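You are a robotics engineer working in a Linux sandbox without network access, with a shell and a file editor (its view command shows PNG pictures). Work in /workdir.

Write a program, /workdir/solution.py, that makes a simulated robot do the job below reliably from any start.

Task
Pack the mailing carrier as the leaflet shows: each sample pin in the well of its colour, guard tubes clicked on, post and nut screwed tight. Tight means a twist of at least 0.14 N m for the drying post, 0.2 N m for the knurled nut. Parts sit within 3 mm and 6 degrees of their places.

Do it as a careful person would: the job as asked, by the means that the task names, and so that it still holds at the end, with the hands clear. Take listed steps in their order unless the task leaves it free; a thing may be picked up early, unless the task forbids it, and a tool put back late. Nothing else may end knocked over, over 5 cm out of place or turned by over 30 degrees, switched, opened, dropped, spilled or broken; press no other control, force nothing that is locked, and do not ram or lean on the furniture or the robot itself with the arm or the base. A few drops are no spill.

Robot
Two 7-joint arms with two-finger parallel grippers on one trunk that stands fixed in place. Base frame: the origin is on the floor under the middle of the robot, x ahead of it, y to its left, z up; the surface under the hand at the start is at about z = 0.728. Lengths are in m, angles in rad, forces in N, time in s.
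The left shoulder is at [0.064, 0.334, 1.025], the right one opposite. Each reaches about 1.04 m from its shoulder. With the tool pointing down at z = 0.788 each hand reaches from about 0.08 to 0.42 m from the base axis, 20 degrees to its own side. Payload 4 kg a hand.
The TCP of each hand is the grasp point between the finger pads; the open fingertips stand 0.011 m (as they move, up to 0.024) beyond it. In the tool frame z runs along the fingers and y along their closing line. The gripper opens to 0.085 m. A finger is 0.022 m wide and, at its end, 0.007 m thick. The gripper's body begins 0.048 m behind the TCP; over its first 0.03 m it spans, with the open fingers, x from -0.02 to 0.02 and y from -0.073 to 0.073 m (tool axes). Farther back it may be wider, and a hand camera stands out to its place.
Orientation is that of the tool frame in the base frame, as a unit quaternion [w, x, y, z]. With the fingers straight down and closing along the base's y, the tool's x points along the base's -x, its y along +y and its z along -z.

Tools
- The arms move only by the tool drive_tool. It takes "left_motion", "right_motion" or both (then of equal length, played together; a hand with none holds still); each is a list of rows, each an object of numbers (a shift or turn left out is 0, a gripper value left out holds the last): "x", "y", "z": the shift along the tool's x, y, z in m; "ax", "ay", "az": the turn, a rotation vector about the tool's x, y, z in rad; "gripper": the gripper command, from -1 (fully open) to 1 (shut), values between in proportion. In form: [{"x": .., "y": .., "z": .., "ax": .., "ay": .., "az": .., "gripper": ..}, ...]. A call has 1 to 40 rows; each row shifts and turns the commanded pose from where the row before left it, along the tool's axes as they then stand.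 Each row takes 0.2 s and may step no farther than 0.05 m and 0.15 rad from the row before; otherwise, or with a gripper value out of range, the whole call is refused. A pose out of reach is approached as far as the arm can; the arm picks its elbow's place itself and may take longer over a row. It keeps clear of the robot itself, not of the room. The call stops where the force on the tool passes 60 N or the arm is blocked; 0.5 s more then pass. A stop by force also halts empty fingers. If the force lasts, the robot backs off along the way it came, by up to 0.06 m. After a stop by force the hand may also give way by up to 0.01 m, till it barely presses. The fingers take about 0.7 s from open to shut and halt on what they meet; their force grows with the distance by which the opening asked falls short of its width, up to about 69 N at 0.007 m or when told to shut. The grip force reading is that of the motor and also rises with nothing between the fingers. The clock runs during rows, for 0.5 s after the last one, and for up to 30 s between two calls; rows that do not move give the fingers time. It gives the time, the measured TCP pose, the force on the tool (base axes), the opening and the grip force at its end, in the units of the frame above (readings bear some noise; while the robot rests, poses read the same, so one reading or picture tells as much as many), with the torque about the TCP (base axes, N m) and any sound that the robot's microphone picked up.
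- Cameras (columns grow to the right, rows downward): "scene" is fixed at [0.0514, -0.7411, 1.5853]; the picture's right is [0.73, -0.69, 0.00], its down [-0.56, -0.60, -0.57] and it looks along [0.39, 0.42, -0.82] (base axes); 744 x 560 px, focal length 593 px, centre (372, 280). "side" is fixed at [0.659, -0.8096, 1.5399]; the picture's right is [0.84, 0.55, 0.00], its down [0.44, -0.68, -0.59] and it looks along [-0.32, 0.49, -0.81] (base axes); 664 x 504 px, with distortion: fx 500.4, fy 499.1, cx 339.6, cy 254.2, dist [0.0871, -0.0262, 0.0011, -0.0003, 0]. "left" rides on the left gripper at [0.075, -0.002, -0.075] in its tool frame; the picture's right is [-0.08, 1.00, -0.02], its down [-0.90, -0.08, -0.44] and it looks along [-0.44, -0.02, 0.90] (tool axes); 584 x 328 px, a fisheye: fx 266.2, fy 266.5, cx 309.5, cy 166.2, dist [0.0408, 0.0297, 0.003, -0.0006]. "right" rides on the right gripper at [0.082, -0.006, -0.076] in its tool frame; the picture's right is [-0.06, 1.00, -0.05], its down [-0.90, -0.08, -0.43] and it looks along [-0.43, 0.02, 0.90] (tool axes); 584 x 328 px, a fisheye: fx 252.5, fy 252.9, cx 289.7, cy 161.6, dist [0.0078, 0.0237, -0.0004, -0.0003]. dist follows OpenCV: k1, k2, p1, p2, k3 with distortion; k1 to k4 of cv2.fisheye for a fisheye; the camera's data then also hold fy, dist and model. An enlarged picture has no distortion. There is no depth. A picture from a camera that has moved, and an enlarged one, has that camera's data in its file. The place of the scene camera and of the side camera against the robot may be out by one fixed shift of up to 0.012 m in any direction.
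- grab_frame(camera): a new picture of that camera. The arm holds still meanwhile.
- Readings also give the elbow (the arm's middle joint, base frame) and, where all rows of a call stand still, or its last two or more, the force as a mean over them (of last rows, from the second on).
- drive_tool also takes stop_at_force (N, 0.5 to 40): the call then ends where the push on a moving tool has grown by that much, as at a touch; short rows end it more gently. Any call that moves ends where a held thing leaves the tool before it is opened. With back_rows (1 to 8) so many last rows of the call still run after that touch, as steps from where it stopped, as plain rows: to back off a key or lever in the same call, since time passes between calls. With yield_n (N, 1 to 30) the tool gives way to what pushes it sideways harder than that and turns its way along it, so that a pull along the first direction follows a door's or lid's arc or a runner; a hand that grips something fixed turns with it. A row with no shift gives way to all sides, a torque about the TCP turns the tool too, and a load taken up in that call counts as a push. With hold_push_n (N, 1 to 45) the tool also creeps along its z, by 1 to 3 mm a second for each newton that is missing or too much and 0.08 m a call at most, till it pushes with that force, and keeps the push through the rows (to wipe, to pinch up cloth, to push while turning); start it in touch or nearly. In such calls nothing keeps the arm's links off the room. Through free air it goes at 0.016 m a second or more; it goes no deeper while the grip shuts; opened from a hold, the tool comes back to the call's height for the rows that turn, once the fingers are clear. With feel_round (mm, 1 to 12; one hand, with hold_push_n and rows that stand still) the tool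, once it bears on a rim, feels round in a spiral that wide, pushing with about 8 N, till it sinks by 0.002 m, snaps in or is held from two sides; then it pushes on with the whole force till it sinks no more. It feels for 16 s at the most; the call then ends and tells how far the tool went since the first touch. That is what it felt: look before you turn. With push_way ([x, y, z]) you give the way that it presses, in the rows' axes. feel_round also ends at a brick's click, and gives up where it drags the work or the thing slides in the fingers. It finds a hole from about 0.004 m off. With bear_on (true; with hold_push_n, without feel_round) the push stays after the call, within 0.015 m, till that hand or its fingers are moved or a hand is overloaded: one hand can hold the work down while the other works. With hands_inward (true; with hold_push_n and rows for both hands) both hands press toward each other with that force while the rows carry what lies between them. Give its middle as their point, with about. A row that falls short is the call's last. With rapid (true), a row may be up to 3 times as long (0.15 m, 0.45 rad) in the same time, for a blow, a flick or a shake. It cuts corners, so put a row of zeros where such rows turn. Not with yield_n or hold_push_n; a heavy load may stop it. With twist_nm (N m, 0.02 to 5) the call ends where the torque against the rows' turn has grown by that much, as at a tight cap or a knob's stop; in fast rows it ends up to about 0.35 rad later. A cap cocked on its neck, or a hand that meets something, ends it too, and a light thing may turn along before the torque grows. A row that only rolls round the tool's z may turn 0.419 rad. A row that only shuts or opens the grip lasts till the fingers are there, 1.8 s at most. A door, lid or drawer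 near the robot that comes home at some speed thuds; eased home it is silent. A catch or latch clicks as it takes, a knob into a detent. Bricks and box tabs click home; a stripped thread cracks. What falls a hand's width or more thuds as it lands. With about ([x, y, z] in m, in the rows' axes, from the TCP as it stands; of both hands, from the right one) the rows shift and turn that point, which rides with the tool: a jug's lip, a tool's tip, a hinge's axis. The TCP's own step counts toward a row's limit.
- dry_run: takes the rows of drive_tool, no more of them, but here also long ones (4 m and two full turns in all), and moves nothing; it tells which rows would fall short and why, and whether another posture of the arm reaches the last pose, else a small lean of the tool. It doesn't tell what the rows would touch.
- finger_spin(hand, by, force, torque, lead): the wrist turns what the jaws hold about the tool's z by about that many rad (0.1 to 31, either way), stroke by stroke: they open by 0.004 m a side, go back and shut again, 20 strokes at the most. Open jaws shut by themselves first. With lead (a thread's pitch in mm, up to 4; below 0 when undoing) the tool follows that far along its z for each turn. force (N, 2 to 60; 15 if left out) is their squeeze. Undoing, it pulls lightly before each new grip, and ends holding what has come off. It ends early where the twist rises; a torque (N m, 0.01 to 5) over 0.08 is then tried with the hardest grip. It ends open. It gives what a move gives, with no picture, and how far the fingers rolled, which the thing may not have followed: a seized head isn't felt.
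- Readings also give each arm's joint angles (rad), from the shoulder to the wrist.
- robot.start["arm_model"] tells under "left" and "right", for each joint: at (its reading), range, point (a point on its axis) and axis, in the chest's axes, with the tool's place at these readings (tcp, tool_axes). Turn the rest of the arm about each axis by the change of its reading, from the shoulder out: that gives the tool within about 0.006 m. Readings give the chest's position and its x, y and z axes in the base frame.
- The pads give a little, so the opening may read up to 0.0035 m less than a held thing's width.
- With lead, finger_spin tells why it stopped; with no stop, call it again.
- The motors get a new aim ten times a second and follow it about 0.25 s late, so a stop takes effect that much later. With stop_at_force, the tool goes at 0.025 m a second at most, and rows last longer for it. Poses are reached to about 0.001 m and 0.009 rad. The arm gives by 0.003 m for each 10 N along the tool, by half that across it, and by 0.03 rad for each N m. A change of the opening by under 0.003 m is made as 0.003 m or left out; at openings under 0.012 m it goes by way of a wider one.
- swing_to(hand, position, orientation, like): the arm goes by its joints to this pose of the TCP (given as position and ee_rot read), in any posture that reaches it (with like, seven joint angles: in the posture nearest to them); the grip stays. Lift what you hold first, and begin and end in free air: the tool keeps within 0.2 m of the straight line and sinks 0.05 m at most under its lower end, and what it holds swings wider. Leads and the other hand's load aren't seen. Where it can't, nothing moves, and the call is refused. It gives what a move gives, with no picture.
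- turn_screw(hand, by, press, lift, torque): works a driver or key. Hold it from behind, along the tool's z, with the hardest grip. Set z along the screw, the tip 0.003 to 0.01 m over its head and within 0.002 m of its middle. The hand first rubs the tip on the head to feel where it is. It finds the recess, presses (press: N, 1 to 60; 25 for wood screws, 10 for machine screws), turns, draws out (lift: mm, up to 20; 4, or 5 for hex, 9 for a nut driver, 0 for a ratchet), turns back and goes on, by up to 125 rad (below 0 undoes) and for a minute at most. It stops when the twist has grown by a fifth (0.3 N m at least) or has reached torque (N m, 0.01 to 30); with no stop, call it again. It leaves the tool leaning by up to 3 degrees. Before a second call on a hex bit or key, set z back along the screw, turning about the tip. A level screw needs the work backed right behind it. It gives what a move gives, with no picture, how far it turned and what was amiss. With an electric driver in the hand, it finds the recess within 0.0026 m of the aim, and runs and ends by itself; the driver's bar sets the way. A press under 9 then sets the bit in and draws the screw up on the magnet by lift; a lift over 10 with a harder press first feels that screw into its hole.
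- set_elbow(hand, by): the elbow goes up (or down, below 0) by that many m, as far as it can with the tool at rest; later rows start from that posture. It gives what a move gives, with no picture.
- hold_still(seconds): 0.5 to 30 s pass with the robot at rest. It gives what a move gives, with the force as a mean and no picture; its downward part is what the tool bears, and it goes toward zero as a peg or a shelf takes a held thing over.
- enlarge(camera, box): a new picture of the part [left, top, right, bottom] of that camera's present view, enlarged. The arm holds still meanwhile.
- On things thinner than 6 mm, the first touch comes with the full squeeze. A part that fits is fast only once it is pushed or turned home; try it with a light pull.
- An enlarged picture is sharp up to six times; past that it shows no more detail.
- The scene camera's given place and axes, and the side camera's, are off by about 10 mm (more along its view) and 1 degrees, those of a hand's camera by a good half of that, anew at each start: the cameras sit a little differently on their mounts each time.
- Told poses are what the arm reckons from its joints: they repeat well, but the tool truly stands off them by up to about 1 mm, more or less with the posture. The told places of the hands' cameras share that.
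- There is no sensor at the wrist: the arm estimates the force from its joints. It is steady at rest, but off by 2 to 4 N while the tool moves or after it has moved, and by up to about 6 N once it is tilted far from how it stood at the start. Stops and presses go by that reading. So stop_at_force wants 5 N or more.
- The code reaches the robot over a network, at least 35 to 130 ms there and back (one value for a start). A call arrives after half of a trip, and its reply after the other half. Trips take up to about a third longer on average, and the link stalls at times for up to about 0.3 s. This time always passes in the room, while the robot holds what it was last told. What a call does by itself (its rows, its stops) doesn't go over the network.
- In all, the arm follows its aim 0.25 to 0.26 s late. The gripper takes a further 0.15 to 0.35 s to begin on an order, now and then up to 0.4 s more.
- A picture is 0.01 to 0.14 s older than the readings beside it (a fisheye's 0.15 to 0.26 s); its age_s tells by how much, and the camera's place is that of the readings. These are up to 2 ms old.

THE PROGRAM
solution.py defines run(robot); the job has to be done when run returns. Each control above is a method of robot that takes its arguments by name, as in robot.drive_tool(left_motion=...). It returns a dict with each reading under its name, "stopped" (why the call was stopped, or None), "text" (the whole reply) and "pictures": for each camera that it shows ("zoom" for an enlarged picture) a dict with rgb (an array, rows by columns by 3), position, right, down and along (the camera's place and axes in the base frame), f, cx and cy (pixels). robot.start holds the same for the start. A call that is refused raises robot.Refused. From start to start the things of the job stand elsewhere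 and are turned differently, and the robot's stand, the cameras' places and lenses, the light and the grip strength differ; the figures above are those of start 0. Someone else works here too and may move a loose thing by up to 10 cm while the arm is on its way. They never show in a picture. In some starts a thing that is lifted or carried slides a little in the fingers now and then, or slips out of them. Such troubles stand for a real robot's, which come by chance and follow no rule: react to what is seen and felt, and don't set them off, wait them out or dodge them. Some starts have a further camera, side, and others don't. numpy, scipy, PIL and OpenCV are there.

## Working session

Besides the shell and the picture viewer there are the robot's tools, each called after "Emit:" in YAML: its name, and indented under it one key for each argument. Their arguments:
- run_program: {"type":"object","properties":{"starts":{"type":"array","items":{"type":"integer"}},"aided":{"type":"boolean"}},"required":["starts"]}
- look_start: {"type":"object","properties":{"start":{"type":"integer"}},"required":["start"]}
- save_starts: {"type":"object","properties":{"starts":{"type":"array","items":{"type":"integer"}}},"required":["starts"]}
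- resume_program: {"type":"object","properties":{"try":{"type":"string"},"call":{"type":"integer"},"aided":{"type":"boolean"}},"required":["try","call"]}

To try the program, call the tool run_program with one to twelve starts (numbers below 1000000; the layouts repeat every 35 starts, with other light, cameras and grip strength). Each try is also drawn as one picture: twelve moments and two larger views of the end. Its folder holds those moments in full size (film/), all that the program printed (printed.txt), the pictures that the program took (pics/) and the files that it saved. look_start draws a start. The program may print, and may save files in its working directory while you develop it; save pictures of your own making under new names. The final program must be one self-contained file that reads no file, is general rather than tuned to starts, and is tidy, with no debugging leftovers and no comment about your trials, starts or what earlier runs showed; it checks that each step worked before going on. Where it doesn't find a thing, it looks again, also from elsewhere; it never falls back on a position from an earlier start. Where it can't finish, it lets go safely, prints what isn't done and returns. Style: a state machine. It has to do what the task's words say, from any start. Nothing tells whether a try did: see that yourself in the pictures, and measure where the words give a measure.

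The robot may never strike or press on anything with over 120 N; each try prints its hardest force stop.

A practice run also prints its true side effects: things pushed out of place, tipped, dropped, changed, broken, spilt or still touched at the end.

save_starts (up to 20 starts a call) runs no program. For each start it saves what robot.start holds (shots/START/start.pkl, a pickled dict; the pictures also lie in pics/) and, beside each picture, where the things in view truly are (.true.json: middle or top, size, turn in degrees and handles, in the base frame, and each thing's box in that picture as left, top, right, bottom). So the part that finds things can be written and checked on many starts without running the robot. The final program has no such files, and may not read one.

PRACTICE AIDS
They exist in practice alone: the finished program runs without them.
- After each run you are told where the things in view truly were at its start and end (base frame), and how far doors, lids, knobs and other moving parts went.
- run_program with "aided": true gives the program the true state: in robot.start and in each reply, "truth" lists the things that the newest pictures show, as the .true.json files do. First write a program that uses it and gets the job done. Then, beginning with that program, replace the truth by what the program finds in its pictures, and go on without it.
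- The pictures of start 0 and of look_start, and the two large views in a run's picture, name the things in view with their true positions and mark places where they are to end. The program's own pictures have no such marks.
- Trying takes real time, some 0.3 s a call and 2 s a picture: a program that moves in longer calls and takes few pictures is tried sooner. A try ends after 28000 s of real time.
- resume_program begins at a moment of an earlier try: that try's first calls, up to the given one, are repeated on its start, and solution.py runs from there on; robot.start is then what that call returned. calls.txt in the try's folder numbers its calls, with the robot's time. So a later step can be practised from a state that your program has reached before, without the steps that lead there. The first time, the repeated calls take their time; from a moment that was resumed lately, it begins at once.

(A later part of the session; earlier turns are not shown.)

```bash
cd /workdir && cat src/80_plan.py
```

```text
# ---------------------------------------------------------------------------------------------
# The steps of the job, and how to take hold of a part for one
# ---------------------------------------------------------------------------------------------

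@dataclass(frozen=True)
class Handling:
    """How a kind of part is handled. Lengths are in mm, angles in degrees."""
    width: float         # between the jaws
    lowest_pad: float    # how far over its foot the fingertips stay
    pinch_lying: float   # how far from its foot it is taken when it lies
    squeeze: float       # by how much the opening asked falls short of the width
    tilt_cost: float     # how much it matters, for each radian, that the fingers lean
    tilt_at_seat: float  # how far the fingers may lean when it is fitted
    entry: float         # the height over its seat at which it first meets the carrier
    entered: float       # the height over its seat down to which it slides without force


HANDLING = {
    "pin": Handling(22.5, 11.5, 15, 4, 2, 21, 10, 1.5),
    "tube": Handling(22.4, 13, 20, 5, 2, 21, 7, 2.5),
    "post": Handling(24.3, 56, 55, 5, 8, 21, 13, 7),
    "cover": Handling(35.6, 79, 85, 7, 2, 41, 60, 2.5),
    "washer": Handling(26, 1.5, 4, 4, 8, 21, 22, 6),
    "nut": Handling(28, 6, 11, 5, 8, 21, 13.7, 10),
}
UNDER_COVER = ("pin", "tube", "post")
THREAD_PITCH = 1.25 * MM
# The hue of each kind, if it has one, and its least and greatest saturation.
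COLOURS = {"pin": (None, 0.17, 1), "tube": (None, 0, 1), "post": (None, 0, 1), "cover": (None, 0, 1),
           "washer": (10, 0.35, 1), "nut": (45, 0.3, 1)}
LEAST_TWIST = {"post": 0.14, "nut": 0.2}
TWIST_DOUBT = 0.22  # by how many N m a single reading of the twist may be off
STALL_TWIST = 0.6  # the twist at which a stroke is cut short, to spare the thread
DRAG_TWIST = 0.006  # the least twist, for each newton of push, that turns the carrier on the table
BRACING_PUSH = 20
COVER_TOP = 92.1
STANDING_UP_TILT = 70
DETOUR = 10.0  # the cost of setting a part down on its way
MAKESHIFT = 25.0  # the cost of a shallow or skew grip, for a part that lies hemmed in


@dataclass(eq=False)
class Step:
    """A part of that kind goes onto the carrier, with its foot at seat."""
    kind: str
    seat: np.ndarray
    well: int | None = None

    @property
    def sort(self):
        return self.kind, self.well


def leaflet_steps(scale):
    wells = WELL_CIRCLE * heading(around(6))
    seats = ([("pin", well + UP * WELL_FLOOR, number) for number, well in enumerate(wells)]
             + [("tube", well + UP * 40.7, None) for well in wells]
             + [(kind, UP * height, None) for kind, height in
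                (("post", WELL_FLOOR), ("cover", 14.7), ("washer", 107.7), ("nut", 116.35))])
    return [Step(kind, seat * scale * MM, well) for kind, seat, well in seats]


@dataclass
class Grip:
    """A way to take a part: the tool's pose, the part's width, how far the tips reach round it, the opening."""
    tool: Pose
    width: float
    bite: float
    opening: float = 0.0
    arm: Arm | None = None
    cost: float = 0.0

    @classmethod
    def round(cls, point, R, bite, width, ground=0.0):
        """The grip with the fingertips that far beyond point, or as far as the ground lets them."""
        corner = 11 * MM * abs(R[2, 0]) + (width / 2 + 9 * MM) * abs(R[2, 1])
        bite = min((ground + 1.2 * MM + corner - point[2]) / R[2, 2], bite)
        return cls(Pose(point + R[:, 2] * (bite - fingertip(width)), R), width, bite)

    def resembles(self, other):
        return length(self.tool.p - other.tool.p) < 0.012 and abs(self.tool.R[:, 1] @ other.tool.R[:, 1]) > 0.9

    def tilt_on(self, part):
        """By how many degrees the fingers lean from the part's axis."""
        return angle_between(self.tool.axis, -part.pose.axis) / DEG


@dataclass
class Plan:
    """Take part with grip and bring the tool to goal: at the seat of step or, with none, on the table."""
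    part: Part
    grip: Grip
    goal: Pose
    footing: np.ndarray
    step: Step | None = None
    cost: float = 0.0


def cheapest(choices):
    return min((choice for choice in choices if choice and choice.cost < np.inf),
               key=lambda choice: choice.cost, default=None)


class Planner:
    """Chooses arm, grip and goal. A part may have to be laid more handily, or stood up, on its way."""

    def __init__(self, cell, scale):
        self.cell, self.mm = cell, scale * MM
        self.free_places, self.tried = [], []

    def note_place(self, footing):
        """Where a part stood on the bare table, another can be set down later."""
        if abs(footing[2] - self.cell.table) < 3 * MM and not near_any(footing, self.free_places, 0.02):
            self.free_places.append(footing)

    def standing_grip(self, part, azimuth, tilt):
        """The grip on a part that stands on either end, with the pads as low as they may be."""
        rule, up = HANDLING[part.kind], part.pose.axis * np.sign(part.pose.axis[2])
        lowest = rule.lowest_pad * self.mm - part.shape.height / 2 if part.pose.upright else -7 * MM
        point = part.middle + up * (lowest + MM * (4 * np.cos(tilt) + 11 * abs(np.sin(tilt))))
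        return Grip.round(point, turn_onto(UP, up) @ tool_turn(azimuth, tilt), 4 * MM, rule.width * self.mm)

    def standing_grips(self, part):
        """The ways to take a standing part, as lists of those that hold it alike."""
        for tilt in np.radians([0, 10, -10, 20, -20, 30, 40, 50] if part.pose.upright else [-25, -31, -37]):
            yield [self.standing_grip(part, azimuth, tilt) for azimuth in around(24)]

    def square_grips(self, part):
        """The ways to take a lying part squarely by its sides or, a tube, by its ends."""
        rule, axis, ground = HANDLING[part.kind], part.pose.axis, part.footing[2]
        pinch, width = part.pose.outward(UP * rule.pinch_lying * self.mm), rule.width * self.mm
        ways = [(0, tilt, 0, pinch, width) for tilt in (0, 15, -22, -29, 30, -35, 45, 55)]
        ways += [(0, tilt, roll, pinch, width) for tilt in (0, 20, 32, -30) for roll in (-17, 17, -24, 24)]
        if part.kind == "tube":
            ways += [(90, tilt, 0, part.middle, part.shape.height) for tilt in (0, -15, 15, 30, 45, 55)]
        for (*angles, point, span), half_turn in itertools.product(ways, (0, np.pi)):
            aside, tilt, roll = np.radians(angles)
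            R = turn(axis * roll) @ tool_turn(azimuth_of(axis) + aside + half_turn, tilt)
            yield [Grip.round(point, R, 6 * MM, span, ground)]

    def makeshift_grips(self, part):
        """The ways to take a lying part askew or with the very fingertips."""
        axis, skin, ground = part.pose.axis, part.skin, part.footing[2]
        pinch = part.pose.outward(UP * HANDLING[part.kind].pinch_lying * self.mm)
        ways = [(0, 0, bite, pinch + axis * along * MM) for bite in (4, 0.5, -1.5) for along in (0, -5, 5)]
        ways += [(tilt, 0, 5, part.middle) for tilt in (15, 28, 40, 52)]
        ways += [(0, roll, 5, part.middle) for roll in (-16, 16, -24, 24, -32, 32)]
        for (tilt, roll, bite, point), aside in itertools.product(ways, around(24)):
            R = turn(axis * roll * DEG) @ tool_turn(azimuth_of(axis) + aside, tilt * DEG)
            x, y, _ = Pose(point, R).inward(skin).T
            low, high = np.percentile(y[np.abs(x) < 13 * MM], [0, 100])
            grip = Grip.round(point + R[:, 1] * (low + high) / 2, R, bite * MM, high - low, ground)
            if grip.bite > -1.6 * MM:
                yield [replace(grip, cost=MAKESHIFT + 5 + 3 * abs(np.sin(2 * aside)) - grip.bite / MM)]

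    def pose_cost(self, arm, tool, opening, obstacles, lift):
        """How awkward and how tight it is to bring the tool down by lift to that pose."""
        strain = arm.chain.strain(tool, tool.shifted(UP * lift), tool.shifted(UP * LOW_HOVER))
        if strain == np.inf:
            return strain
        boxes = arm.boxes(opening)
        gaps, heights = self.cell.gaps(tool, boxes, obstacles)
        for height in np.arange(0.025, lift + 0.02, 0.03) if gaps.min() > 0 else ():
            gaps = np.minimum(gaps, self.cell.gaps(tool.shifted(UP * height), boxes, obstacles)[0])
        fingers, rest = gaps[:4].min() / MM, min(gaps[4:].min(), heights[4:].min()) / MM
        if fingers < 0.4 or rest < 3:
            return np.inf
        return strain + 3 / fingers + 8 / rest + 0.03 * abs(arm.chain.posture(tool)[6])

    def usable_grips(self, part, arms, most_tilt=180, makeshift=False):
        """The best grip of each arm for each way to hold the part that leans no more from its axis."""
        obstacles = self.cell.obstacles(part)
        ways = (self.makeshift_grips if makeshift else self.square_grips) if part.pose.lying else self.standing_grips
        for grips, arm in itertools.product(ways(part), arms):
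            if grips[0].tilt_on(part) < most_tilt:
                effort = (grips[0].cost + HANDLING[part.kind].tilt_cost * angle_between(grips[0].tool.axis, -UP)
                          + 18 * grips[0].tool.R[2, 1] ** 2 + length(arm.tool.p - self.cell.carrier.middle))
                for slack, extra in ((12 * MM, 0.0), (6 * MM, 1.5)):
                    best = cheapest(replace(grip, arm=arm, opening=grip.width + slack, cost=effort + extra
                                            + 4 * sum(map(grip.resembles, self.tried))
                                            + self.pose_cost(arm, grip.tool, grip.width + slack, obstacles, HOVER))
                                    for grip in grips)
                    if best:
                        yield best
                        break

    def deliver(self, part, grip, targets, step=None):
        """The best plan to bring the part in that grip to one of the targets: (pose, cost) pairs."""
        obstacles, held = self.cell.obstacles(part), part.pose.inverse() @ grip.tool
        lift = self.clear_height(step) if step else HOVER

        def plan_for(pose, cost):
            goal = pose @ held
            if pose.lying:
                lean = np.arctan2(np.cross(UP, goal.axis) @ pose.axis, -goal.axis[2])
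                goal = goal.turned(turn(pose.axis * lean), pose.p)
            return Plan(part, grip, goal, part.shape.footing(pose), step,
                        grip.cost + cost + self.pose_cost(grip.arm, goal, grip.opening, obstacles, lift))

        return cheapest(itertools.starmap(plan_for, targets))

    def transfer(self, part, grips, targets, step=None):
        best = None
        for grip in sorted(grips, key=lambda grip: grip.cost):
            if targets and (best is None or grip.cost + min(cost for _, cost in targets) + 0.6 < best.cost):
                best = cheapest([best, self.deliver(part, grip, targets, step)])
        return best

    def clear_height(self, step):
        """How high over its seat a part is clear of all that is on the carrier."""
        return self.cell.carrier.shape.height - step.seat[2] + 0.012

    def rest_places(self, part):
        """The best few of the places where the part can be set down."""
        if part.kind == "cover":
            return self.wide_places(part)
        others = cKDTree(flat(self.cell.obstacles(part)))
        rooms = [others.query(flat(place))[0] - part.shape.radius for place in self.free_places]
        ranked = sorted(zip(rooms, self.free_places), key=lambda pair: length(
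            pair[1] - self.cell.carrier.pose.p + [0.12, 0, 0]) - 4 * min(pair[0], 0.04))
        return [place for room, place in ranked if room > 0.008][:5]

    def wide_places(self, part):
        """Places for a wide part, the safest first: on the bare table amid the work, or across a mat or rack."""
        cell, radius, rated, places = self.cell, part.shape.radius, [], []
        work = np.array([*self.free_places, *(other.middle for other in (cell.carrier, *cell.parts))])
        low = np.nonzero(cell.clutter[:, 2] < cell.table + 0.025)
        edges, others = cell.clutter[low], cKDTree(flat(np.delete(cell.obstacles(part), low, axis=0)))
        for x, y in itertools.product(*map(np.arange, work.min(axis=0), work.max(axis=0), (0.008, 0.008))):
            spot = np.array([x, y, cell.table])
            room, away = others.query(flat(spot))[0] - radius, length(flat(edges - spot)) - radius
            bearing = edges[np.abs(away) < 4 * MM]
            if (away < 6 * MM).sum() < 5:
                rated.append((min(room, depth_within(work, spot, 0) - 0.025), spot))
            elif len(bearing):
                spot[2] = np.percentile(bearing[:, 2], 70)
                bearing = bearing[np.abs(bearing[:, 2] - spot[2]) < 2.5 * MM]
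                rated.append((min(room, depth_within(bearing, spot, 2) - 0.015), spot))
        for margin, spot in sorted(rated, key=lambda pair: -pair[0]):
            if margin > 8 * MM and not near_any(spot, places, 0.04):
                places.append(spot)
        return places

    def brink_cost(self, place):
        """The cost of a place at the front of the work, from where a part may roll off the table."""
        front = min(spot[0] for spot in (*self.free_places, *(part.middle for part in self.cell.parts)))
        return np.interp(place[0] - front, [0.0, 0.08], [3.0, 0.0])

    @staticmethod
    def upright_at(part, foot, cost):
        upright = turn_onto(part.pose.axis, UP) @ part.pose.R
        return [(Pose(foot, turn(UP * yaw) @ upright), cost) for yaw in around(18)]

    def seat_targets(self, part, step):
        return self.upright_at(part, self.cell.carrier.pose.outward(step.seat), 0.0)

    def standing_targets(self, part):
        """Upright poses on free places from which one arm can take the part straight to the carrier."""
        def serves(arm, tilt, place):
            return arm.chain.strain(*(Pose(p + UP * 0.14, tool_turn(azimuth_of(p - arm.chain.shoulder), tilt))
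                                      for p in (place, self.cell.carrier.pose.p))) < np.inf

        targets = []
        for rank, place in enumerate(self.rest_places(part)):
            tilts = [tilt for tilt in np.radians([0, 10, 20]) for arm in self.cell.arms if serves(arm, tilt, place)]
            if tilts and not (part.pose.upright and length(place - part.pose.p) < 0.03):
                targets += self.upright_at(part, place, DETOUR + 0.25 * rank + 12 * tilts[0] + self.brink_cost(place))
        return targets

    def lying_targets(self, part):
        """Lying poses on free places from which the part can be stood up."""
        start, standing, targets, known = part.pose, self.standing_targets(part), [], {}

        def stand_up_cost(grip):
            hold = grip.arm, *np.round(part.pose.axis @ grip.tool.R, 2)
            if hold not in known:
                plan = self.deliver(part, grip, standing)
                known[hold] = plan.cost - grip.cost if plan else np.inf
            return grip.cost + known[hold]

        for place, axis in itertools.product(self.rest_places(part), heading(around(10))):
            part.pose = part.shape.resting(turn_onto(UP, axis), place)
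            costs = map(stand_up_cost, self.usable_grips(part, self.cell.arms, STANDING_UP_TILT))
            targets.append((part.pose, DETOUR + self.brink_cost(place) + min(costs, default=np.inf)))
        part.pose = start
        return [target for target in targets if target[1] < np.inf]

    def put_away(self, part, grips, places):
        """How to set the part down the way up that it is, on one of the places; the earlier, the better."""
        return self.transfer(part, grips, [(part.shape.resting(turn(UP * yaw) @ part.pose.R, place), DETOUR + rank)
                                           for rank, place in enumerate(places) for yaw in around(12)])

    def make_room(self, part):
        """How to move a neighbour out of the way, if the part cannot be taken properly because of it."""
        cell = self.cell

        def effort(other, place):
            start, other.pose = other.pose, other.shape.resting(other.pose.R, place)
            grip, other.pose = cheapest(self.usable_grips(part, cell.arms)), start
            return grip.cost if grip else np.inf

        for other in sorted(cell.parts, key=lambda other: length(other.middle - part.middle))[1:4]:
            least = effort(other, np.zeros(3))
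            if other.support and least < effort(other, other.footing) == np.inf:
                places = [place for place in self.rest_places(other) if effort(other, place) < least + 2]
                plan = self.put_away(other, self.usable_grips(other, cell.arms), places)
                if plan:
                    return plan
        return None

    def bracing(self, arm):
        """How the arm can bring its shut fingers, nearly level, over the edge of the fitted cover, or None."""
        top = self.cell.carrier.pose.p + UP * (COVER_TOP * self.mm + 0.017)
        obstacles = np.vstack([self.cell.obstacles(), *self.cell.reserved])

        def way(aside, tilt, roll):
            azimuth = azimuth_of(top - arm.chain.shoulder) - np.sign(arm.chain.shoulder[1]) * aside * DEG
            R = tool_turn(azimuth, tilt * DEG) @ turn(UP * roll * DEG)
            tool = Pose(top - 50 * self.mm * heading(azimuth) - R[:, 2] * fingertip(0.0), R)
            return Grip(tool, 0.0, 0.0, arm=arm, cost=self.pose_cost(arm, tool, 0.0, obstacles, 0.0)
                        + arm.chain.strain(tool.shifted(-HOVER * tool.axis)))

        return cheapest(itertools.starmap(way, itertools.product(range(0, 61, 15), (64, 72), (0, 90, -90))))

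    def plan(self, part, step, arms, held=None):
        """How to bring the part nearer to its step's seat, with one of the arms or in the grip held."""
        def grips(most_tilt):
            if held:
                return [held] if held.tilt_on(part) < most_tilt + 4 else []
            return list(self.usable_grips(part, arms, most_tilt))

        direct = self.transfer(part, grips(HANDLING[part.kind].tilt_at_seat), self.seat_targets(part, step), step)
        upright = direct or self.transfer(part, grips(STANDING_UP_TILT), self.standing_targets(part))
        if upright or (part.pose.upright and not held):
            return upright
        any_grips = grips(180) or list(self.usable_grips(part, arms, makeshift=True))
        return self.transfer(part, any_grips, self.lying_targets(part)) if any_grips else None
```

```bash
cd /workdir && sed -n 1,300p src/90_machine.py
```

```text
# ---------------------------------------------------------------------------------------------
# The state machine
# ---------------------------------------------------------------------------------------------

class Packer:
    """Each state is a method that does its piece, checks it and returns the next state.

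    find_base > calibrate > find_leaflet, and then for each of the leaflet's steps:
    choose (> find_carrier, search, inspect) > approach > take > carry > align > insert > fasten > check.
    From fasten, a tube goes by click (> press_cap), the post by screw > tighten,
    and the nut by screw > brace > tighten.
    A part that has to be turned over or got out of the way goes from carry to set_down.
    Any Setback leads to recover, and too many in a row to give_up. The end is finish.
    """

    PATIENCE = 14

    def __init__(self, robot):
        self.cell = Cell(robot)
        self.steps = leaflet_steps(1.0)
        self.survey = self.planner = self.plan = self.way_back = self.agenda = self.uncovered = self.bracing = None
        self.inspected, self.undone = [], []
        self.attempts = self.not_found = 0

    def run(self):
        state = self.find_base
        while state:
            try:
                state = state() if self.attempts < self.PATIENCE else self.give_up()
            except (Setback, np.linalg.LinAlgError) as setback:
                print(f"{state.__name__}: {setback}")
                self.attempts += 1
                state = self.recover
        print("not done: " + ", ".join(step.kind for step in self.undone) if self.undone
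              else "the carrier is packed")

    @property
    def arm(self):
        return self.plan.grip.arm

    # Getting to know the table

    def find_base(self):
        cell = self.cell
        between = flat(np.mean([arm.chain.shoulder for arm in cell.arms], axis=0)) + [0.52, 0, cell.table]
        for offset in ((0, 0, 0), (0, -0.24, 0), (0, 0.24, 0), (-0.2, 0.12, 0), (-0.2, -0.12, 0), (0.12, 0, 0)):
            arm = cell.look_down(between + offset, 0.45)
            picture = arm and arm.look(between + offset, 0.23)
            pose = picture and spot_carrier(picture, SHAPES["base"], between + offset, 0.18,
                                            np.arange(-0.05, 0.06, 0.01))
            if pose:
                cell.carrier = Part("base", SHAPES["base"], pose)
                cell.clutter = cell.unknown_ground()
                return self.calibrate
        raise Setback("the carrier base was not found")

    def calibrate(self):
        cell = self.cell
        shape, guess, middle = cell.carrier.shape, cell.carrier.pose, cell.carrier.middle
        sightings, hues = {arm: [] for arm in cell.arms}, {arm: [] for arm in cell.arms}
        for arm in sorted(cell.arms, key=lambda arm: length(arm.tool.p - middle)):
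            poses = cell.viewpoints(arm, middle, (-25, -5, 15, 35), (0.23, 0.3, 0.4), (-0.3, 0.3))
            for pose in telling_views(arm, middle, poses, 7):
                cell.travel(arm, pose)
                picture = arm.look(middle, 0.085)
                found = picture and spot_carrier(picture, shape, guess.p, 0.04, np.arange(-0.03, 0.035, 0.01))
                if found:
                    sixths = np.round(azimuth_of((found.R.T @ guess.R)[:, 0]) / (60 * DEG))
                    found = found.rolled(sixths * 60 * DEG)
                    sightings[arm].append((camera_pose(picture.data), picture.camera.inverse() @ found))
                    hues[arm].append(well_hues(picture, shape, found))
            if len(sightings[arm]) < 4:
                raise Setback("the base could not be measured from enough sides")
        corrections, pose, scale = solve_mounts(list(sightings.values()), guess)
        for arm, correction in zip(cell.arms, corrections):
            arm.correction = correction
        shapes = {kind: shape.scaled(scale) for kind, shape in SHAPES.items()}
        cell.carrier, cell.table = Part("base", shapes["base"], pose), pose.p[2]
        self.steps, self.uncovered = leaflet_steps(scale), shapes["base"]
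        self.planner = Planner(cell, scale)
        self.survey = Survey(cell, shapes, {arm: middle_hue(seen) for arm, seen in hues.items()}, self.steps)
        return self.find_leaflet

    def find_leaflet(self):
        behind = self.cell.carrier.pose.p + [0.1, 0, 0]
        arm = self.cell.look_down(behind, 0.55)
        if arm:
            self.survey.map_from(arm, behind, 0.33)
        return self.choose

    def find_carrier(self):
        """Finds the carrier again when it has been moved; the colours of its wells tell its turn."""
        carrier = self.cell.carrier
        arm = self.cell.look_down(carrier.pose.p, 0.36 + 0.02 * self.attempts, self.arm)
        picture = arm and arm.look(carrier.middle, 0.17)
        pose = picture and spot_carrier(picture, carrier.shape, carrier.pose.p, 0.13, levels=[0.0],
                                        sixths=6, least_support=max(0.44 - 0.02 * self.attempts, 0.32))
        if not pose:
            raise Setback("the carrier was not found again")
        level = Pose(flat(pose.p) + UP * self.cell.table, turn(UP * azimuth_of(pose.R[:, 0])))
        carrier.support, carrier.pose = 1.0, min(map(level.rolled, around(6)), key=lambda pose: np.nansum(
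            hue_gap(well_hues(picture, self.survey.shapes["base"], pose), self.survey.hues[arm])))
        return self.choose

    def search(self):
        if self.agenda is None:
            self.agenda = self.survey.agenda()
        if self.agenda:
            self.agenda.pop(0)()
        else:
            self.not_found = self.survey.missing()
            self.attempts += 3
        return self.choose

    def inspect(self):
        """Looks again at the ground where the hand is about to go."""
        places = [self.plan.part.middle] if self.plan.step else [self.plan.goal.p, self.plan.part.middle]
        for place in places:
            if not near_any(place, self.inspected, 0.03):
                self.survey.inspect(place, self.arm)
                self.inspected.append(place)
                return self.choose
        return self.approach

    # Fetching a part

    def due(self, part):
        """The step that the part can serve now; of several, the one farthest from the robot."""
        def vacant(step):
            seated = replace(part, pose=Pose(self.seat(step), np.eye(3)))
            return not any(other.support and other is not part and other.overlaps(seated) for other in self.cell.parts)

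        steps = [step for step in self.steps if step.kind == self.steps[0].kind and step.sort == part.sort]
        return max(filter(vacant, steps), key=lambda step: self.seat(step)[0], default=None)

    def seat(self, step):
        return self.cell.carrier.pose.outward(step.seat)

    def precedence(self, part):
        return (self.survey.doubts(part), not self.cell.aboard(part), not part.pose.upright,
                not near_any(part.middle, self.inspected, 0.03), length(part.middle - self.cell.carrier.middle))

    def choose(self):
        if not self.steps:
            return self.finish
        if not self.cell.carrier.support:
            return self.find_carrier
        if self.survey.missing() > self.not_found:
            return self.search
        cell, plans = self.cell, []
        self.agenda, self.not_found = None, self.survey.missing()
        parts = [part for part in cell.parts if part.support and self.due(part)]
        for part in sorted(parts, key=self.precedence):
            plans.append(self.planner.plan(part, self.due(part), cell.arms))
            if plans[-1] and (cell.aboard(part) or plans[-1].cost < (0.5 if part.pose.upright else 1.6) * DETOUR):
                break
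        plan = cheapest(plans)
        if not plan or plan.grip.cost > MAKESHIFT:
            plan = next(filter(None, map(self.planner.make_room, parts)), plan)
        if not plan:
            self.survey.fallen.add(self.steps[0].kind)
            self.survey.refuted += parts
            self.not_found = 0
            for part in parts:
                self.survey.inspect(part.middle, None)
            raise Setback(f"there is no {self.steps[0].kind} that can be taken")
        self.plan = plan
        return self.inspect

    def approach(self):
        """Hovers over the part and plans anew from a close look. A part that is not due is merely in the way."""
        arm, kind, grip, was_due = self.arm, self.plan.part.kind, self.plan.grip, self.due(self.plan.part)
        self.cell.travel(arm, self.cell.vantage(arm, self.plan.part, grip.tool.shifted(UP * HOVER)), grip.opening)
        part = self.survey.confirm(arm, self.plan.part)
        if not part or (was_due and not self.due(part)):
            raise Setback(f"the {kind} is not where it was")
        plan = (self.planner.plan(part, self.due(part), [arm]) if was_due else
                self.planner.put_away(part, self.planner.usable_grips(part, [arm]), [self.plan.footing]))
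        if not plan:
            raise Setback(f"the {kind} cannot be taken as planned")
        self.plan = plan
        return self.take

    def take(self):
        """Takes the part after a last look; if it is hidden from there, by the look before."""
        arm, part, grip = self.arm, self.plan.part, self.plan.grip
        self.cell.travel(arm, grip.tool.shifted(UP * HOVER), grip.opening)
        arm.move(grip.tool.shifted(UP * LOW_HOVER), step=0.015)
        picture = arm.look(part.middle, part.shape.reach + 0.008)
        fit = fit_resting(picture, part.shape, part.pose, screens=self.cell.screens(part))
        if fit.shown < 0.3:
            fit = Fit(part.pose, 1.0, fit.shown)
        shift = fit.pose.outward(part.shape.middle) - part.middle
        self.planner.tried.append(grip)
        if fit.support < 0.5 or length(shift) > 4 * MM:
            raise Setback(f"the {part.kind} has shifted")
        part.pose, goal = fit.pose, grip.tool.shifted(shift)
        arm.move(goal.shifted(UP * 0.025), goal, step=0.005, stop_at_force=7)
        if length(arm.tool.p - goal.p) > 3 * MM:
            raise Setback("the fingers met something")
        arm.sounds, self.way_back = "", Plan(part, grip, goal, part.footing)
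        self.close_fingers()
        self.planner.note_place(part.footing)
        return self.fasten if self.on_seat() else self.carry

    def close_fingers(self):
        arm, part = self.arm, self.plan.part
        arm.load, arm.in_hand = part, arm.tool.inverse() @ part.pose
        arm.grip(self.plan.grip.width - HANDLING[part.kind].squeeze * MM)
        if arm.squeeze < 4 or (arm.squeeze < 15 and part.kind != "washer"):
            arm.grip(arm.opening - (HANDLING[part.kind].squeeze + 2) * MM)
        if not self.holding():
            raise Setback(f"the {part.kind} is not between the fingers")

    def holding(self):
        return self.arm.squeeze > 3 and abs(self.arm.opening - self.plan.grip.width) < 0.4 * self.plan.grip.width

    def measure_load(self):
        """Sees how the part sits in the fingers; it may have slid or swung between them, and rubber squashes."""
        arm, part = self.arm, self.arm.load
        part.pose = arm.tool @ arm.in_hand
        picture = arm.look(part.middle, part.shape.reach + 0.008)
        if not picture or not self.holding():
            raise Setback(f"the {part.kind} has left the fingers")
        squashes = [0.0] + [1.01 - arm.opening / self.plan.grip.width] * (part.kind == "washer")
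        fit = max((fit_held(picture, part.shape, arm.in_hand, squash) for squash in squashes),
                  key=lambda fit: fit.support)
        if fit.support < 0.45:
            part.support = 0.0
            raise Setback(f"the {part.kind} does not show in the fingers")
        arm.in_hand, part.pose = picture.tool.inverse() @ fit.pose, fit.pose

    def measure_carrier(self):
        """Measures the base and what stands on it, through the cover too; failing that, the cover's outline."""
        arm, carrier, shape = self.arm, self.cell.carrier, self.uncovered
        picture = arm.look(carrier.pose.outward(shape.middle), shape.reach)
        screens = [replace(load, shape=self.survey.shapes["knob"]) if load.kind == "cover" else load
                   for load in [arm.load] if load]
        fits, play = [], [5 * MM, 5 * MM, 2 * MM, 1e-5, 1e-5, 0.1]
        for shift in (0.0, *4 * MM * heading(around(6))):
            guesses = (carrier.pose.shifted(shift).rolled(-angle * DEG) for angle in sorted(range(-28, 29, 4), key=abs))
            fits.append(best_fit(picture, shape, guesses, play, carrier.support - 0.06, screens=screens))
            if fits[-1].support > min(0.7 * carrier.support, 0.5):
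                break
        fit, least = max(fits, key=lambda fit: fit.support), 0.4 if self.plan.part.kind in UNDER_COVER else 0.25
        if fit.support < least and carrier.shape is not shape:
            fit, least = fit_pose(picture, carrier.shape, carrier.pose, play, search=4 * MM, screens=screens), 0.32
        if fit.support < least:
            carrier.support = 0.0
            raise Setback("the carrier is not where it was")
        carrier.pose, carrier.support = fit.pose, fit.support

    def carry(self):
        """Brings the part toward its seat; if it or the carrier has been lost from sight, to a free place."""
        arm, part = self.arm, self.plan.part
        arm.rise(0.04, step=0.012)
        step = part.support and self.cell.carrier.support and self.due(part)
        if step:
            self.measure_load()
        part.pose, held = arm.tool @ arm.in_hand, replace(self.plan.grip, tool=arm.tool)
        planned = [] if self.plan.step else [self.plan.footing]
        self.plan = ((step and self.planner.plan(part, step, [arm], held))
                     or self.planner.put_away(part, [held], planned + self.planner.rest_places(part)) or self.way_back)
        step = self.plan.step
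        self.cell.travel(arm, self.plan.goal.shifted(UP * (self.planner.clear_height(step) if step else LOW_HOVER)))
        return self.align if step else self.set_down

    def tool_for(self, foot):
        """The tool pose at which the held part stands upright on foot."""
        held = self.arm.tool @ self.arm.in_hand
        return self.arm.tool.turned(turn_onto(held.axis, UP), held.p).shifted(foot - held.p)

    def let_go(self, then=()):
        arm = self.arm
        arm.ease_off()
        if arm.load:
            arm.load.pose, arm.load = arm.tool @ arm.in_hand, None
        arm.drive([arm.grip_row(self.plan.grip.opening), *then])

    def set_down(self):
        arm, part, footing = self.arm, self.plan.part, self.plan.footing
        if part.support:
            self.measure_load()
        part.pose = arm.tool @ arm.in_hand
        goal = self.tool_for(footing) if part.pose.upright else arm.tool.shifted(UP * (footing - part.footing))
        if arm.move(goal.shifted(UP * 0.012), step=0.005, stop_at_force=8):
            arm.move(goal.shifted(-UP * 0.5 * MM), step=0.002, stop_at_force=6)
        self.let_go()
        arm.rise(0.05, step=0.012)
        self.attempts += 1
        return self.choose

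    # Fitting a part

    def align(self):
        arm, entry = self.arm, HANDLING[self.plan.part.kind].entry * self.planner.mm
        for height in (entry + 0.008, entry + 0.002):
            self.measure_load()
            self.measure_carrier()
            goal = self.tool_for(self.seat(self.plan.step))
```

```bash
cd /workdir && sed -n 300,544p src/90_machine.py; cat src/10_head.py
```

```text
            goal = self.tool_for(self.seat(self.plan.step))
            arm.move(goal.shifted(UP * max((arm.aim.p - goal.p)[2], height)), goal.shifted(UP * height), step=0.008)
        return self.insert

    def height(self):
        """How far the part is over its seat."""
        return (self.plan.part.pose.p - self.seat(self.plan.step))[2]

    def on_seat(self):
        """Whether the part is as far onto its seat as it goes without being pressed or turned."""
        part, step = self.plan.part, self.plan.step
        return (step and near_any(part.pose.p, [self.seat(step)], 8 * MM) and part.pose.upright
                and self.height() < HANDLING[part.kind].entered * self.planner.mm)

    def insert(self):
        """Lowers the part onto its seat. Where it catches on a rim, it is wiggled or felt in."""
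        arm, part = self.arm, self.plan.part
        for coax in (self.wiggle, self.wiggle, arm.feel_in):
            part.pose, goal = arm.tool @ arm.in_hand, self.tool_for(self.seat(self.plan.step))
            arm.move(goal.shifted(UP * self.height()), goal.shifted(-UP * 1.5 * MM),
                     step=0.004 if part.kind == "cover" else 0.002, stop_at_force=8)
            part.pose = arm.tool @ arm.in_hand
            if not self.on_seat():
                coax()
                arm.ease_off()
            self.measure_load()
            self.measure_carrier()
            if self.on_seat():
                return self.fasten
        raise Setback(f"the {part.kind} does not go onto its seat")

    def wiggle(self):
        self.arm.press(8, self.arm.rows_round(self.plan.part.pose.p, (-0.11, 0.11, 0), 0.06))

    def fasten(self):
        return {"tube": self.click, "post": self.screw, "nut": self.screw}.get(self.plan.part.kind, self.check)

    def press_home(self):
        """Presses harder and harder, until the snap is heard or the fingers slide. Tells if it was heard."""
        arm, level = self.arm, self.arm.tool.p[2]
        for push in (14, 22, 30, 38, 45):
            if "snap" in arm.sounds or arm.tool.p[2] < level - 5 * MM:
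                break
            if push == 22:
                arm.grip(0.0)
            arm.press(push)
        return "snap" in arm.sounds

    def click(self):
        return self.check if self.press_home() else self.press_cap

    def press_cap(self):
        """Presses on the tube's cap with the tips of the shut fingers."""
        arm = self.arm
        cap = self.seat(self.plan.step) + UP * self.plan.part.shape.height
        self.let_go()
        arm.rise(0.04, step=0.012)
        arm.grip(0.0)
        lowest = arm.tool.outward(np.array([-11 * MM * np.clip(6 * arm.tool.R[2, 0], -1, 1), 0, fingertip(0.0)]))
        goal = arm.tool.shifted(cap - lowest)
        arm.move(goal.shifted(UP * 0.008), goal.shifted(-UP * 2 * MM), step=0.002, stop_at_force=7)
        self.press_home()
        arm.ease_off()
        arm.rise(0.01)
        return self.check

    def free_turn(self, way, tool=None):
        """How far the hand can go round the seat that way, 1 being the way that tightens."""
        arm, seat, obstacles = self.arm, self.seat(self.plan.step), self.cell.obstacles(self.plan.part)
        boxes = arm.boxes(self.plan.grip.opening)[4:]
        limit = max(1.8 - way * arm.chain.signs[6] * arm.joints[6], 0.0)
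        for angle in np.arange(0, limit, 0.1):
            pose = (tool or arm.aim).swung(way * (angle + 0.1), seat)
            if arm.chain.posture(pose) is None or self.cell.gaps(pose, boxes, obstacles)[0].min() < 3 * MM:
                return angle
        return limit

    def stroke(self, angle, turn_step=0.14):
        return self.arm.rows_round(self.seat(self.plan.step), np.linspace(0, angle, 20)[1:], turn_step)

    def measure_fitted(self, heights):
        """Measures the part where it is on the carrier, starting from those heights over its seat."""
        part = self.plan.part
        self.measure_carrier()
        guesses = [Pose(self.seat(self.plan.step) + UP * height, np.eye(3)) for height in heights]
        picture = self.arm.look(guesses[0].outward(part.shape.middle), part.shape.reach + 0.008)
        fit = best_fit(picture, part.shape, guesses, [0.5 * MM, 0.5 * MM, 4 * MM, 0.03, 0.03, 0.01], 0.75,
                       screens=[self.cell.carrier])
        if fit.support < 0.45:
            raise Setback(f"the {part.kind} does not show on its seat")
        part.pose = fit.pose

    def wind_back(self):
        self.let_go(then=self.stroke(-self.free_turn(-1)))

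    def take_again(self):
        """Lets go of the part on its thread, winds back and takes it anew; if it is far off, with a leaning hand."""
        arm, height = self.arm, self.height()
        self.wind_back()
        self.measure_fitted(height + np.array([0, -2, 2]) * MM)
        plumb = replace(self.plan.part, pose=Pose(self.seat(self.plan.step) + UP * self.height(), np.eye(3)))
        tools = [self.planner.standing_grip(plumb, azimuth_of(arm.tool.R[:, 0]), tilt * DEG).tool
                 for tilt in (0, 7, 14, 21)]
        arm.move(max((tool for tool in tools if arm.chain.posture(tool.shifted(UP * 8 * MM)) is not None),
                     key=lambda tool: self.free_turn(1, tool) - 3 * tool.R[2, 0], default=tools[-1]), step=0.004)
        self.close_fingers()

    def screw(self):
        """Runs the part down its thread, stroke by stroke, until it is about to bear."""
        arm, carrier, in_vain, lowest = self.arm, self.cell.carrier, 0.0, np.inf
        start, slippery = carrier.pose.R[:, 0], False
        while self.height() > (1.6 if slippery else 1) * MM:
            angle = min(self.free_turn(1), (self.height() - 0.7 * MM) / THREAD_PITCH * 2 * np.pi)
            if slippery:
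                arm.press(12, self.stroke(angle))
            else:
                arm.drive(arm.rows_through([arm.aim.shifted(-UP * 1.2 * MM)], 0.01) + self.stroke(angle))
            self.take_again()
            slippery |= angle_between(start, carrier.pose.R[:, 0]) > 1.5 * DEG
            in_vain += max(angle, 0.5)
            if self.height() < lowest - 0.4 * MM:
                in_vain, lowest = 0.0, self.height()
            if in_vain > 4 * np.pi:
                raise Setback(f"the {self.plan.part.kind} does not run down its thread")
        return self.brace if self.plan.part.kind == "nut" and self.attempts < self.PATIENCE / 2 else self.tighten

    def brace(self):
        """Has the other hand bear on the cover's edge, if it can get there, to keep the carrier from turning."""
        helper = self.cell.other(self.arm)
        self.cell.reserved = [self.arm.sweep(self.seat(self.plan.step), self.plan.grip.opening)]
        self.bracing = self.planner.bracing(helper)
        if self.bracing:
            tool = self.bracing.tool
            self.cell.go(helper, tool.shifted(-HOVER * tool.axis), 0.0)
            helper.move(tool, tool.shifted(-UP * 0.012), step=0.004, stop_at_force=8)
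            if not near_any(helper.tool.p, [tool.p], 5 * MM):
                raise Setback("the other hand did not get to the cover")
            helper.press(BRACING_PUSH, bear_on=True)
        return self.tighten

    def unbrace(self):
        bracing, self.bracing = self.bracing, None
        if bracing:
            helper, tool = bracing.arm, bracing.tool
            helper.ease_off()
            if length(helper.tool.p - tool.p) < HOVER - 5 * MM:
                helper.move(helper.aim.shifted(UP * 8 * MM), tool.shifted(-HOVER * tool.axis), step=0.006)
            self.cell.park(helper)
        self.cell.reserved = []

    def idle_twist(self):
        """What the twist reads, on average, while the open hand goes round the way that tightens."""
        arm, readings = self.arm, []
        self.wind_back()
        for angle in [self.free_turn(1) / 16] * 12:
            arm.drive(self.stroke(angle, 0.06) + [{}] * 2)
            readings.append(arm.moment[2])
        self.take_again()
        return np.mean(readings)

    def tighten(self):
        """Twists on in small steps, pressing as hard as is needed to keep the carrier from turning along."""
        arm, carrier, kind = self.arm, self.cell.carrier, self.plan.part.kind
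        idle, least, push = self.idle_twist(), LEAST_TWIST[kind], 6 if self.bracing else 14
        twists, proven, slips, slid, stride = [], 0.0, 0, False, 0.25
        while proven < 1.2 * least and len(twists) < 70 and slips < 4:
            if slid:
                slips, push = slips + 1, max(push - 5, 6)
            if slid or self.free_turn(1) < stride:
                self.take_again()
            if not arm.pressing:
                arm.grip(0.0)
            before = carrier.pose.R[:, 0]
            arm.press(push, self.stroke(min(stride, self.free_turn(1)), 0.035), twist_nm=STALL_TWIST)
            twists.insert(0, 0.7 * STALL_TWIST if "torque grew" in arm.reply["text"] else arm.moment[2] - idle)
            self.measure_carrier()
            counts, dragged = np.arange(len(twists)) + 1, angle_between(before, carrier.pose.R[:, 0])
            slid = (self.seat(self.plan.step) - (arm.tool @ arm.in_hand).p)[2] > 3.5 * MM
            proven = max((np.cumsum(twists) / counts - TWIST_DOUBT / np.sqrt(counts)).max(),
                         DRAG_TWIST * push * (dragged > 5 * DEG and not slid))
            if dragged > 3 * DEG and not slid:
                push = min(push + 9, 41)
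            stride = 0.12 if twists[0] > 1.5 * least or dragged > DEG else 0.25
        twist = max(proven, np.convolve(twists, [1 / 3] * 3).max())
        if twist < least:
            raise Setback(f"the {kind} does not get tight")
        print(f"the {kind} is tightened to {twist:.2f} N m or more")
        return self.check

    def check(self):
        step, part, carrier = self.plan.step, self.plan.part, self.cell.carrier
        self.let_go()
        self.unbrace()
        self.arm.rise(0.05, step=0.012)
        self.measure_fitted([0, 3 * MM])
        if length(part.pose.p - self.seat(step)) > 2.8 * MM or angle_between(part.pose.axis, UP) > 4 * DEG:
            raise Setback(f"the {part.kind} is not home on its seat")
        carrier.shape = carrier.shape.joined(part.shape, step.seat)
        if part.kind in UNDER_COVER:
            self.uncovered = carrier.shape
        self.cell.parts.remove(part)
        self.steps.remove(step)
        self.attempts, self.inspected, self.planner.tried, self.cell.caution = 0, [], [], {}
        return self.choose

    # Setbacks and the end

    def recover(self):
        """Finds out whether the part is still held, and gets the hand into free air."""
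        self.inspected = []
        if self.plan is None:
            return self.choose if self.survey or not self.steps else self.find_base
        arm, part = self.arm, self.plan.part
        arm.ease_off()
        self.unbrace()
        if arm.load:
            part.pose = arm.tool @ arm.in_hand
        if arm.load and self.on_seat():
            self.let_go()
        elif arm.load and not self.holding():
            self.let_go()
            part.pose, part.support = part.shape.resting(part.pose.R, flat(part.middle) + UP * self.cell.table), 0.0
        if arm.tool.p[2] < self.cell.table + 0.19:
            arm.rise(0.04, step=0.012)
        return self.carry if arm.load else self.choose

    def give_up(self):
        """Drops the steps that are left, so that a held part is put away; failing that, lowers it where it is."""
        self.attempts = self.PATIENCE - 4
        if self.steps:
            self.undone, self.steps[:] = list(self.steps), []
            return self.recover
        if self.plan and self.arm.load:
            self.arm.move(self.arm.aim.shifted(-UP * 0.3), step=0.005, stop_at_force=7)
            self.let_go()
            self.arm.rise(0.1, step=0.012)
        return None

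    def finish(self):
        for arm in self.cell.arms:
            self.cell.park(arm)


def run(robot):
    Packer(robot).run()
"""Packs the mailing carrier: pins, guard tubes, drying post, cover, washer and nut.

Every part is a solid of revolution, so one edge fitter measures them all: on the table, in the
fingers and on the carrier. The hand cameras are calibrated on the carrier's base, which also gives
the size of the kit and the height of the table. Everything else in the way is mapped by stereo.
The state machine that does the job is the class Packer at the end of this file.
"""
import itertools
from dataclasses import dataclass, replace
from functools import cached_property, partial

import cv2
import numpy as np
from scipy.optimize import least_squares
from scipy.spatial import cKDTree
from scipy.spatial.transform import Rotation

MM = 1e-3
DEG = np.pi / 180
UP = np.array([0.0, 0.0, 1.0])
ROUGH_TABLE_HEIGHT = 0.73
LEAFLET_HEIGHT = 0.27
WIDE_OPEN = 0.085
HOVER, LOW_HOVER = 0.07, 0.03
ELBOW_ROOM = 0.25  # how far a hand keeps from the other hand and shoulder


class Setback(Exception):
    """A step did not work; the state machine decides what to do about it."""


# ---------------------------------------------------------------------------------------------
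# Geometry
# ---------------------------------------------------------------------------------------------

def length(v):
    return np.linalg.norm(v, axis=-1)


def unit(v):
    return v / np.maximum(length(v), 1e-12)[..., None]


def flat(v):
    return v * [1.0, 1.0, 0.0]


def near_any(point, places, distance):
    return any(length(flat(point - place)) < distance for place in places)


def heading(azimuth):
    return np.stack([np.cos(azimuth), np.sin(azimuth), np.zeros_like(azimuth)], axis=-1)


def azimuth_of(v):
    return np.arctan2(v[..., 1], v[..., 0])


def around(count):
    return np.arange(count) * 2 * np.pi / count


def depth_within(points, spot, strays):
    """How far spot lies inside the points' outline, seen from above, with so many left out on each side."""
    reaches = np.sort((points - spot) @ heading(around(36)).T, axis=0)
    return reaches[-1 - strays].min() if len(points) > strays else -np.inf


def wrapped(angle):
    return (angle + np.pi) % (2 * np.pi) - np.pi


def angle_between(a, b):
    return np.arctan2(length(np.cross(a, b)), a @ b)


def on_level(eye, points, level):
    """Where the lines from eye through the points cross the level plane of that height."""
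    return eye + (points - eye) * (level - eye[..., 2:]) / (points - eye)[..., 2:]


def turn(rotation_vector):
    return cv2.Rodrigues(np.asarray(rotation_vector, float))[0]


def turn_vector(matrix):
    return Rotation.from_matrix(matrix).as_rotvec()


def turn_onto(a, b):
    """The smallest rotation that takes the direction a to the direction b."""
    axis = np.cross(a, b)
    if length(axis) < 1e-9:
        axis = np.cross(a, [0.6, 0.8, 0.1])
    return turn(unit(axis) * angle_between(a, b))


@dataclass(frozen=True, eq=False)
class Pose:
    p: np.ndarray
    R: np.ndarray

    @property
    def axis(self):
        return self.R[:, 2]

    @property
    def upright(self):
        return self.axis[2] > 0.7

    @property
    def lying(self):
        return abs(self.axis[2]) <= 0.7

    def close_to(self, other):
        return length(self.p - other.p) < 0.1 and length(turn_vector(self.R.T @ other.R)) < 0.3

    def outward(self, points):
        return points @ self.R.T + self.p

    def inward(self, points):
        return (points - self.p) @ self.R

    def __matmul__(self, other):
        return Pose(self.outward(other.p), self.R @ other.R)

    def inverse(self):
        return Pose(-self.p @ self.R, self.R.T)

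    def shifted(self, by):
        return Pose(self.p + by, self.R)

    def turned(self, matrix, about):
        return Pose(about + matrix @ (self.p - about), matrix @ self.R)

    def swung(self, angle, about):
        return self.turned(turn(-UP * angle), about)

    def rolled(self, angle):
        return Pose(self.p, self.R @ turn(UP * angle))

    def toward(self, other, share):
        return Pose(self.p + share * (other.p - self.p),
                    self.R @ turn(share * turn_vector(self.R.T @ other.R)))
```

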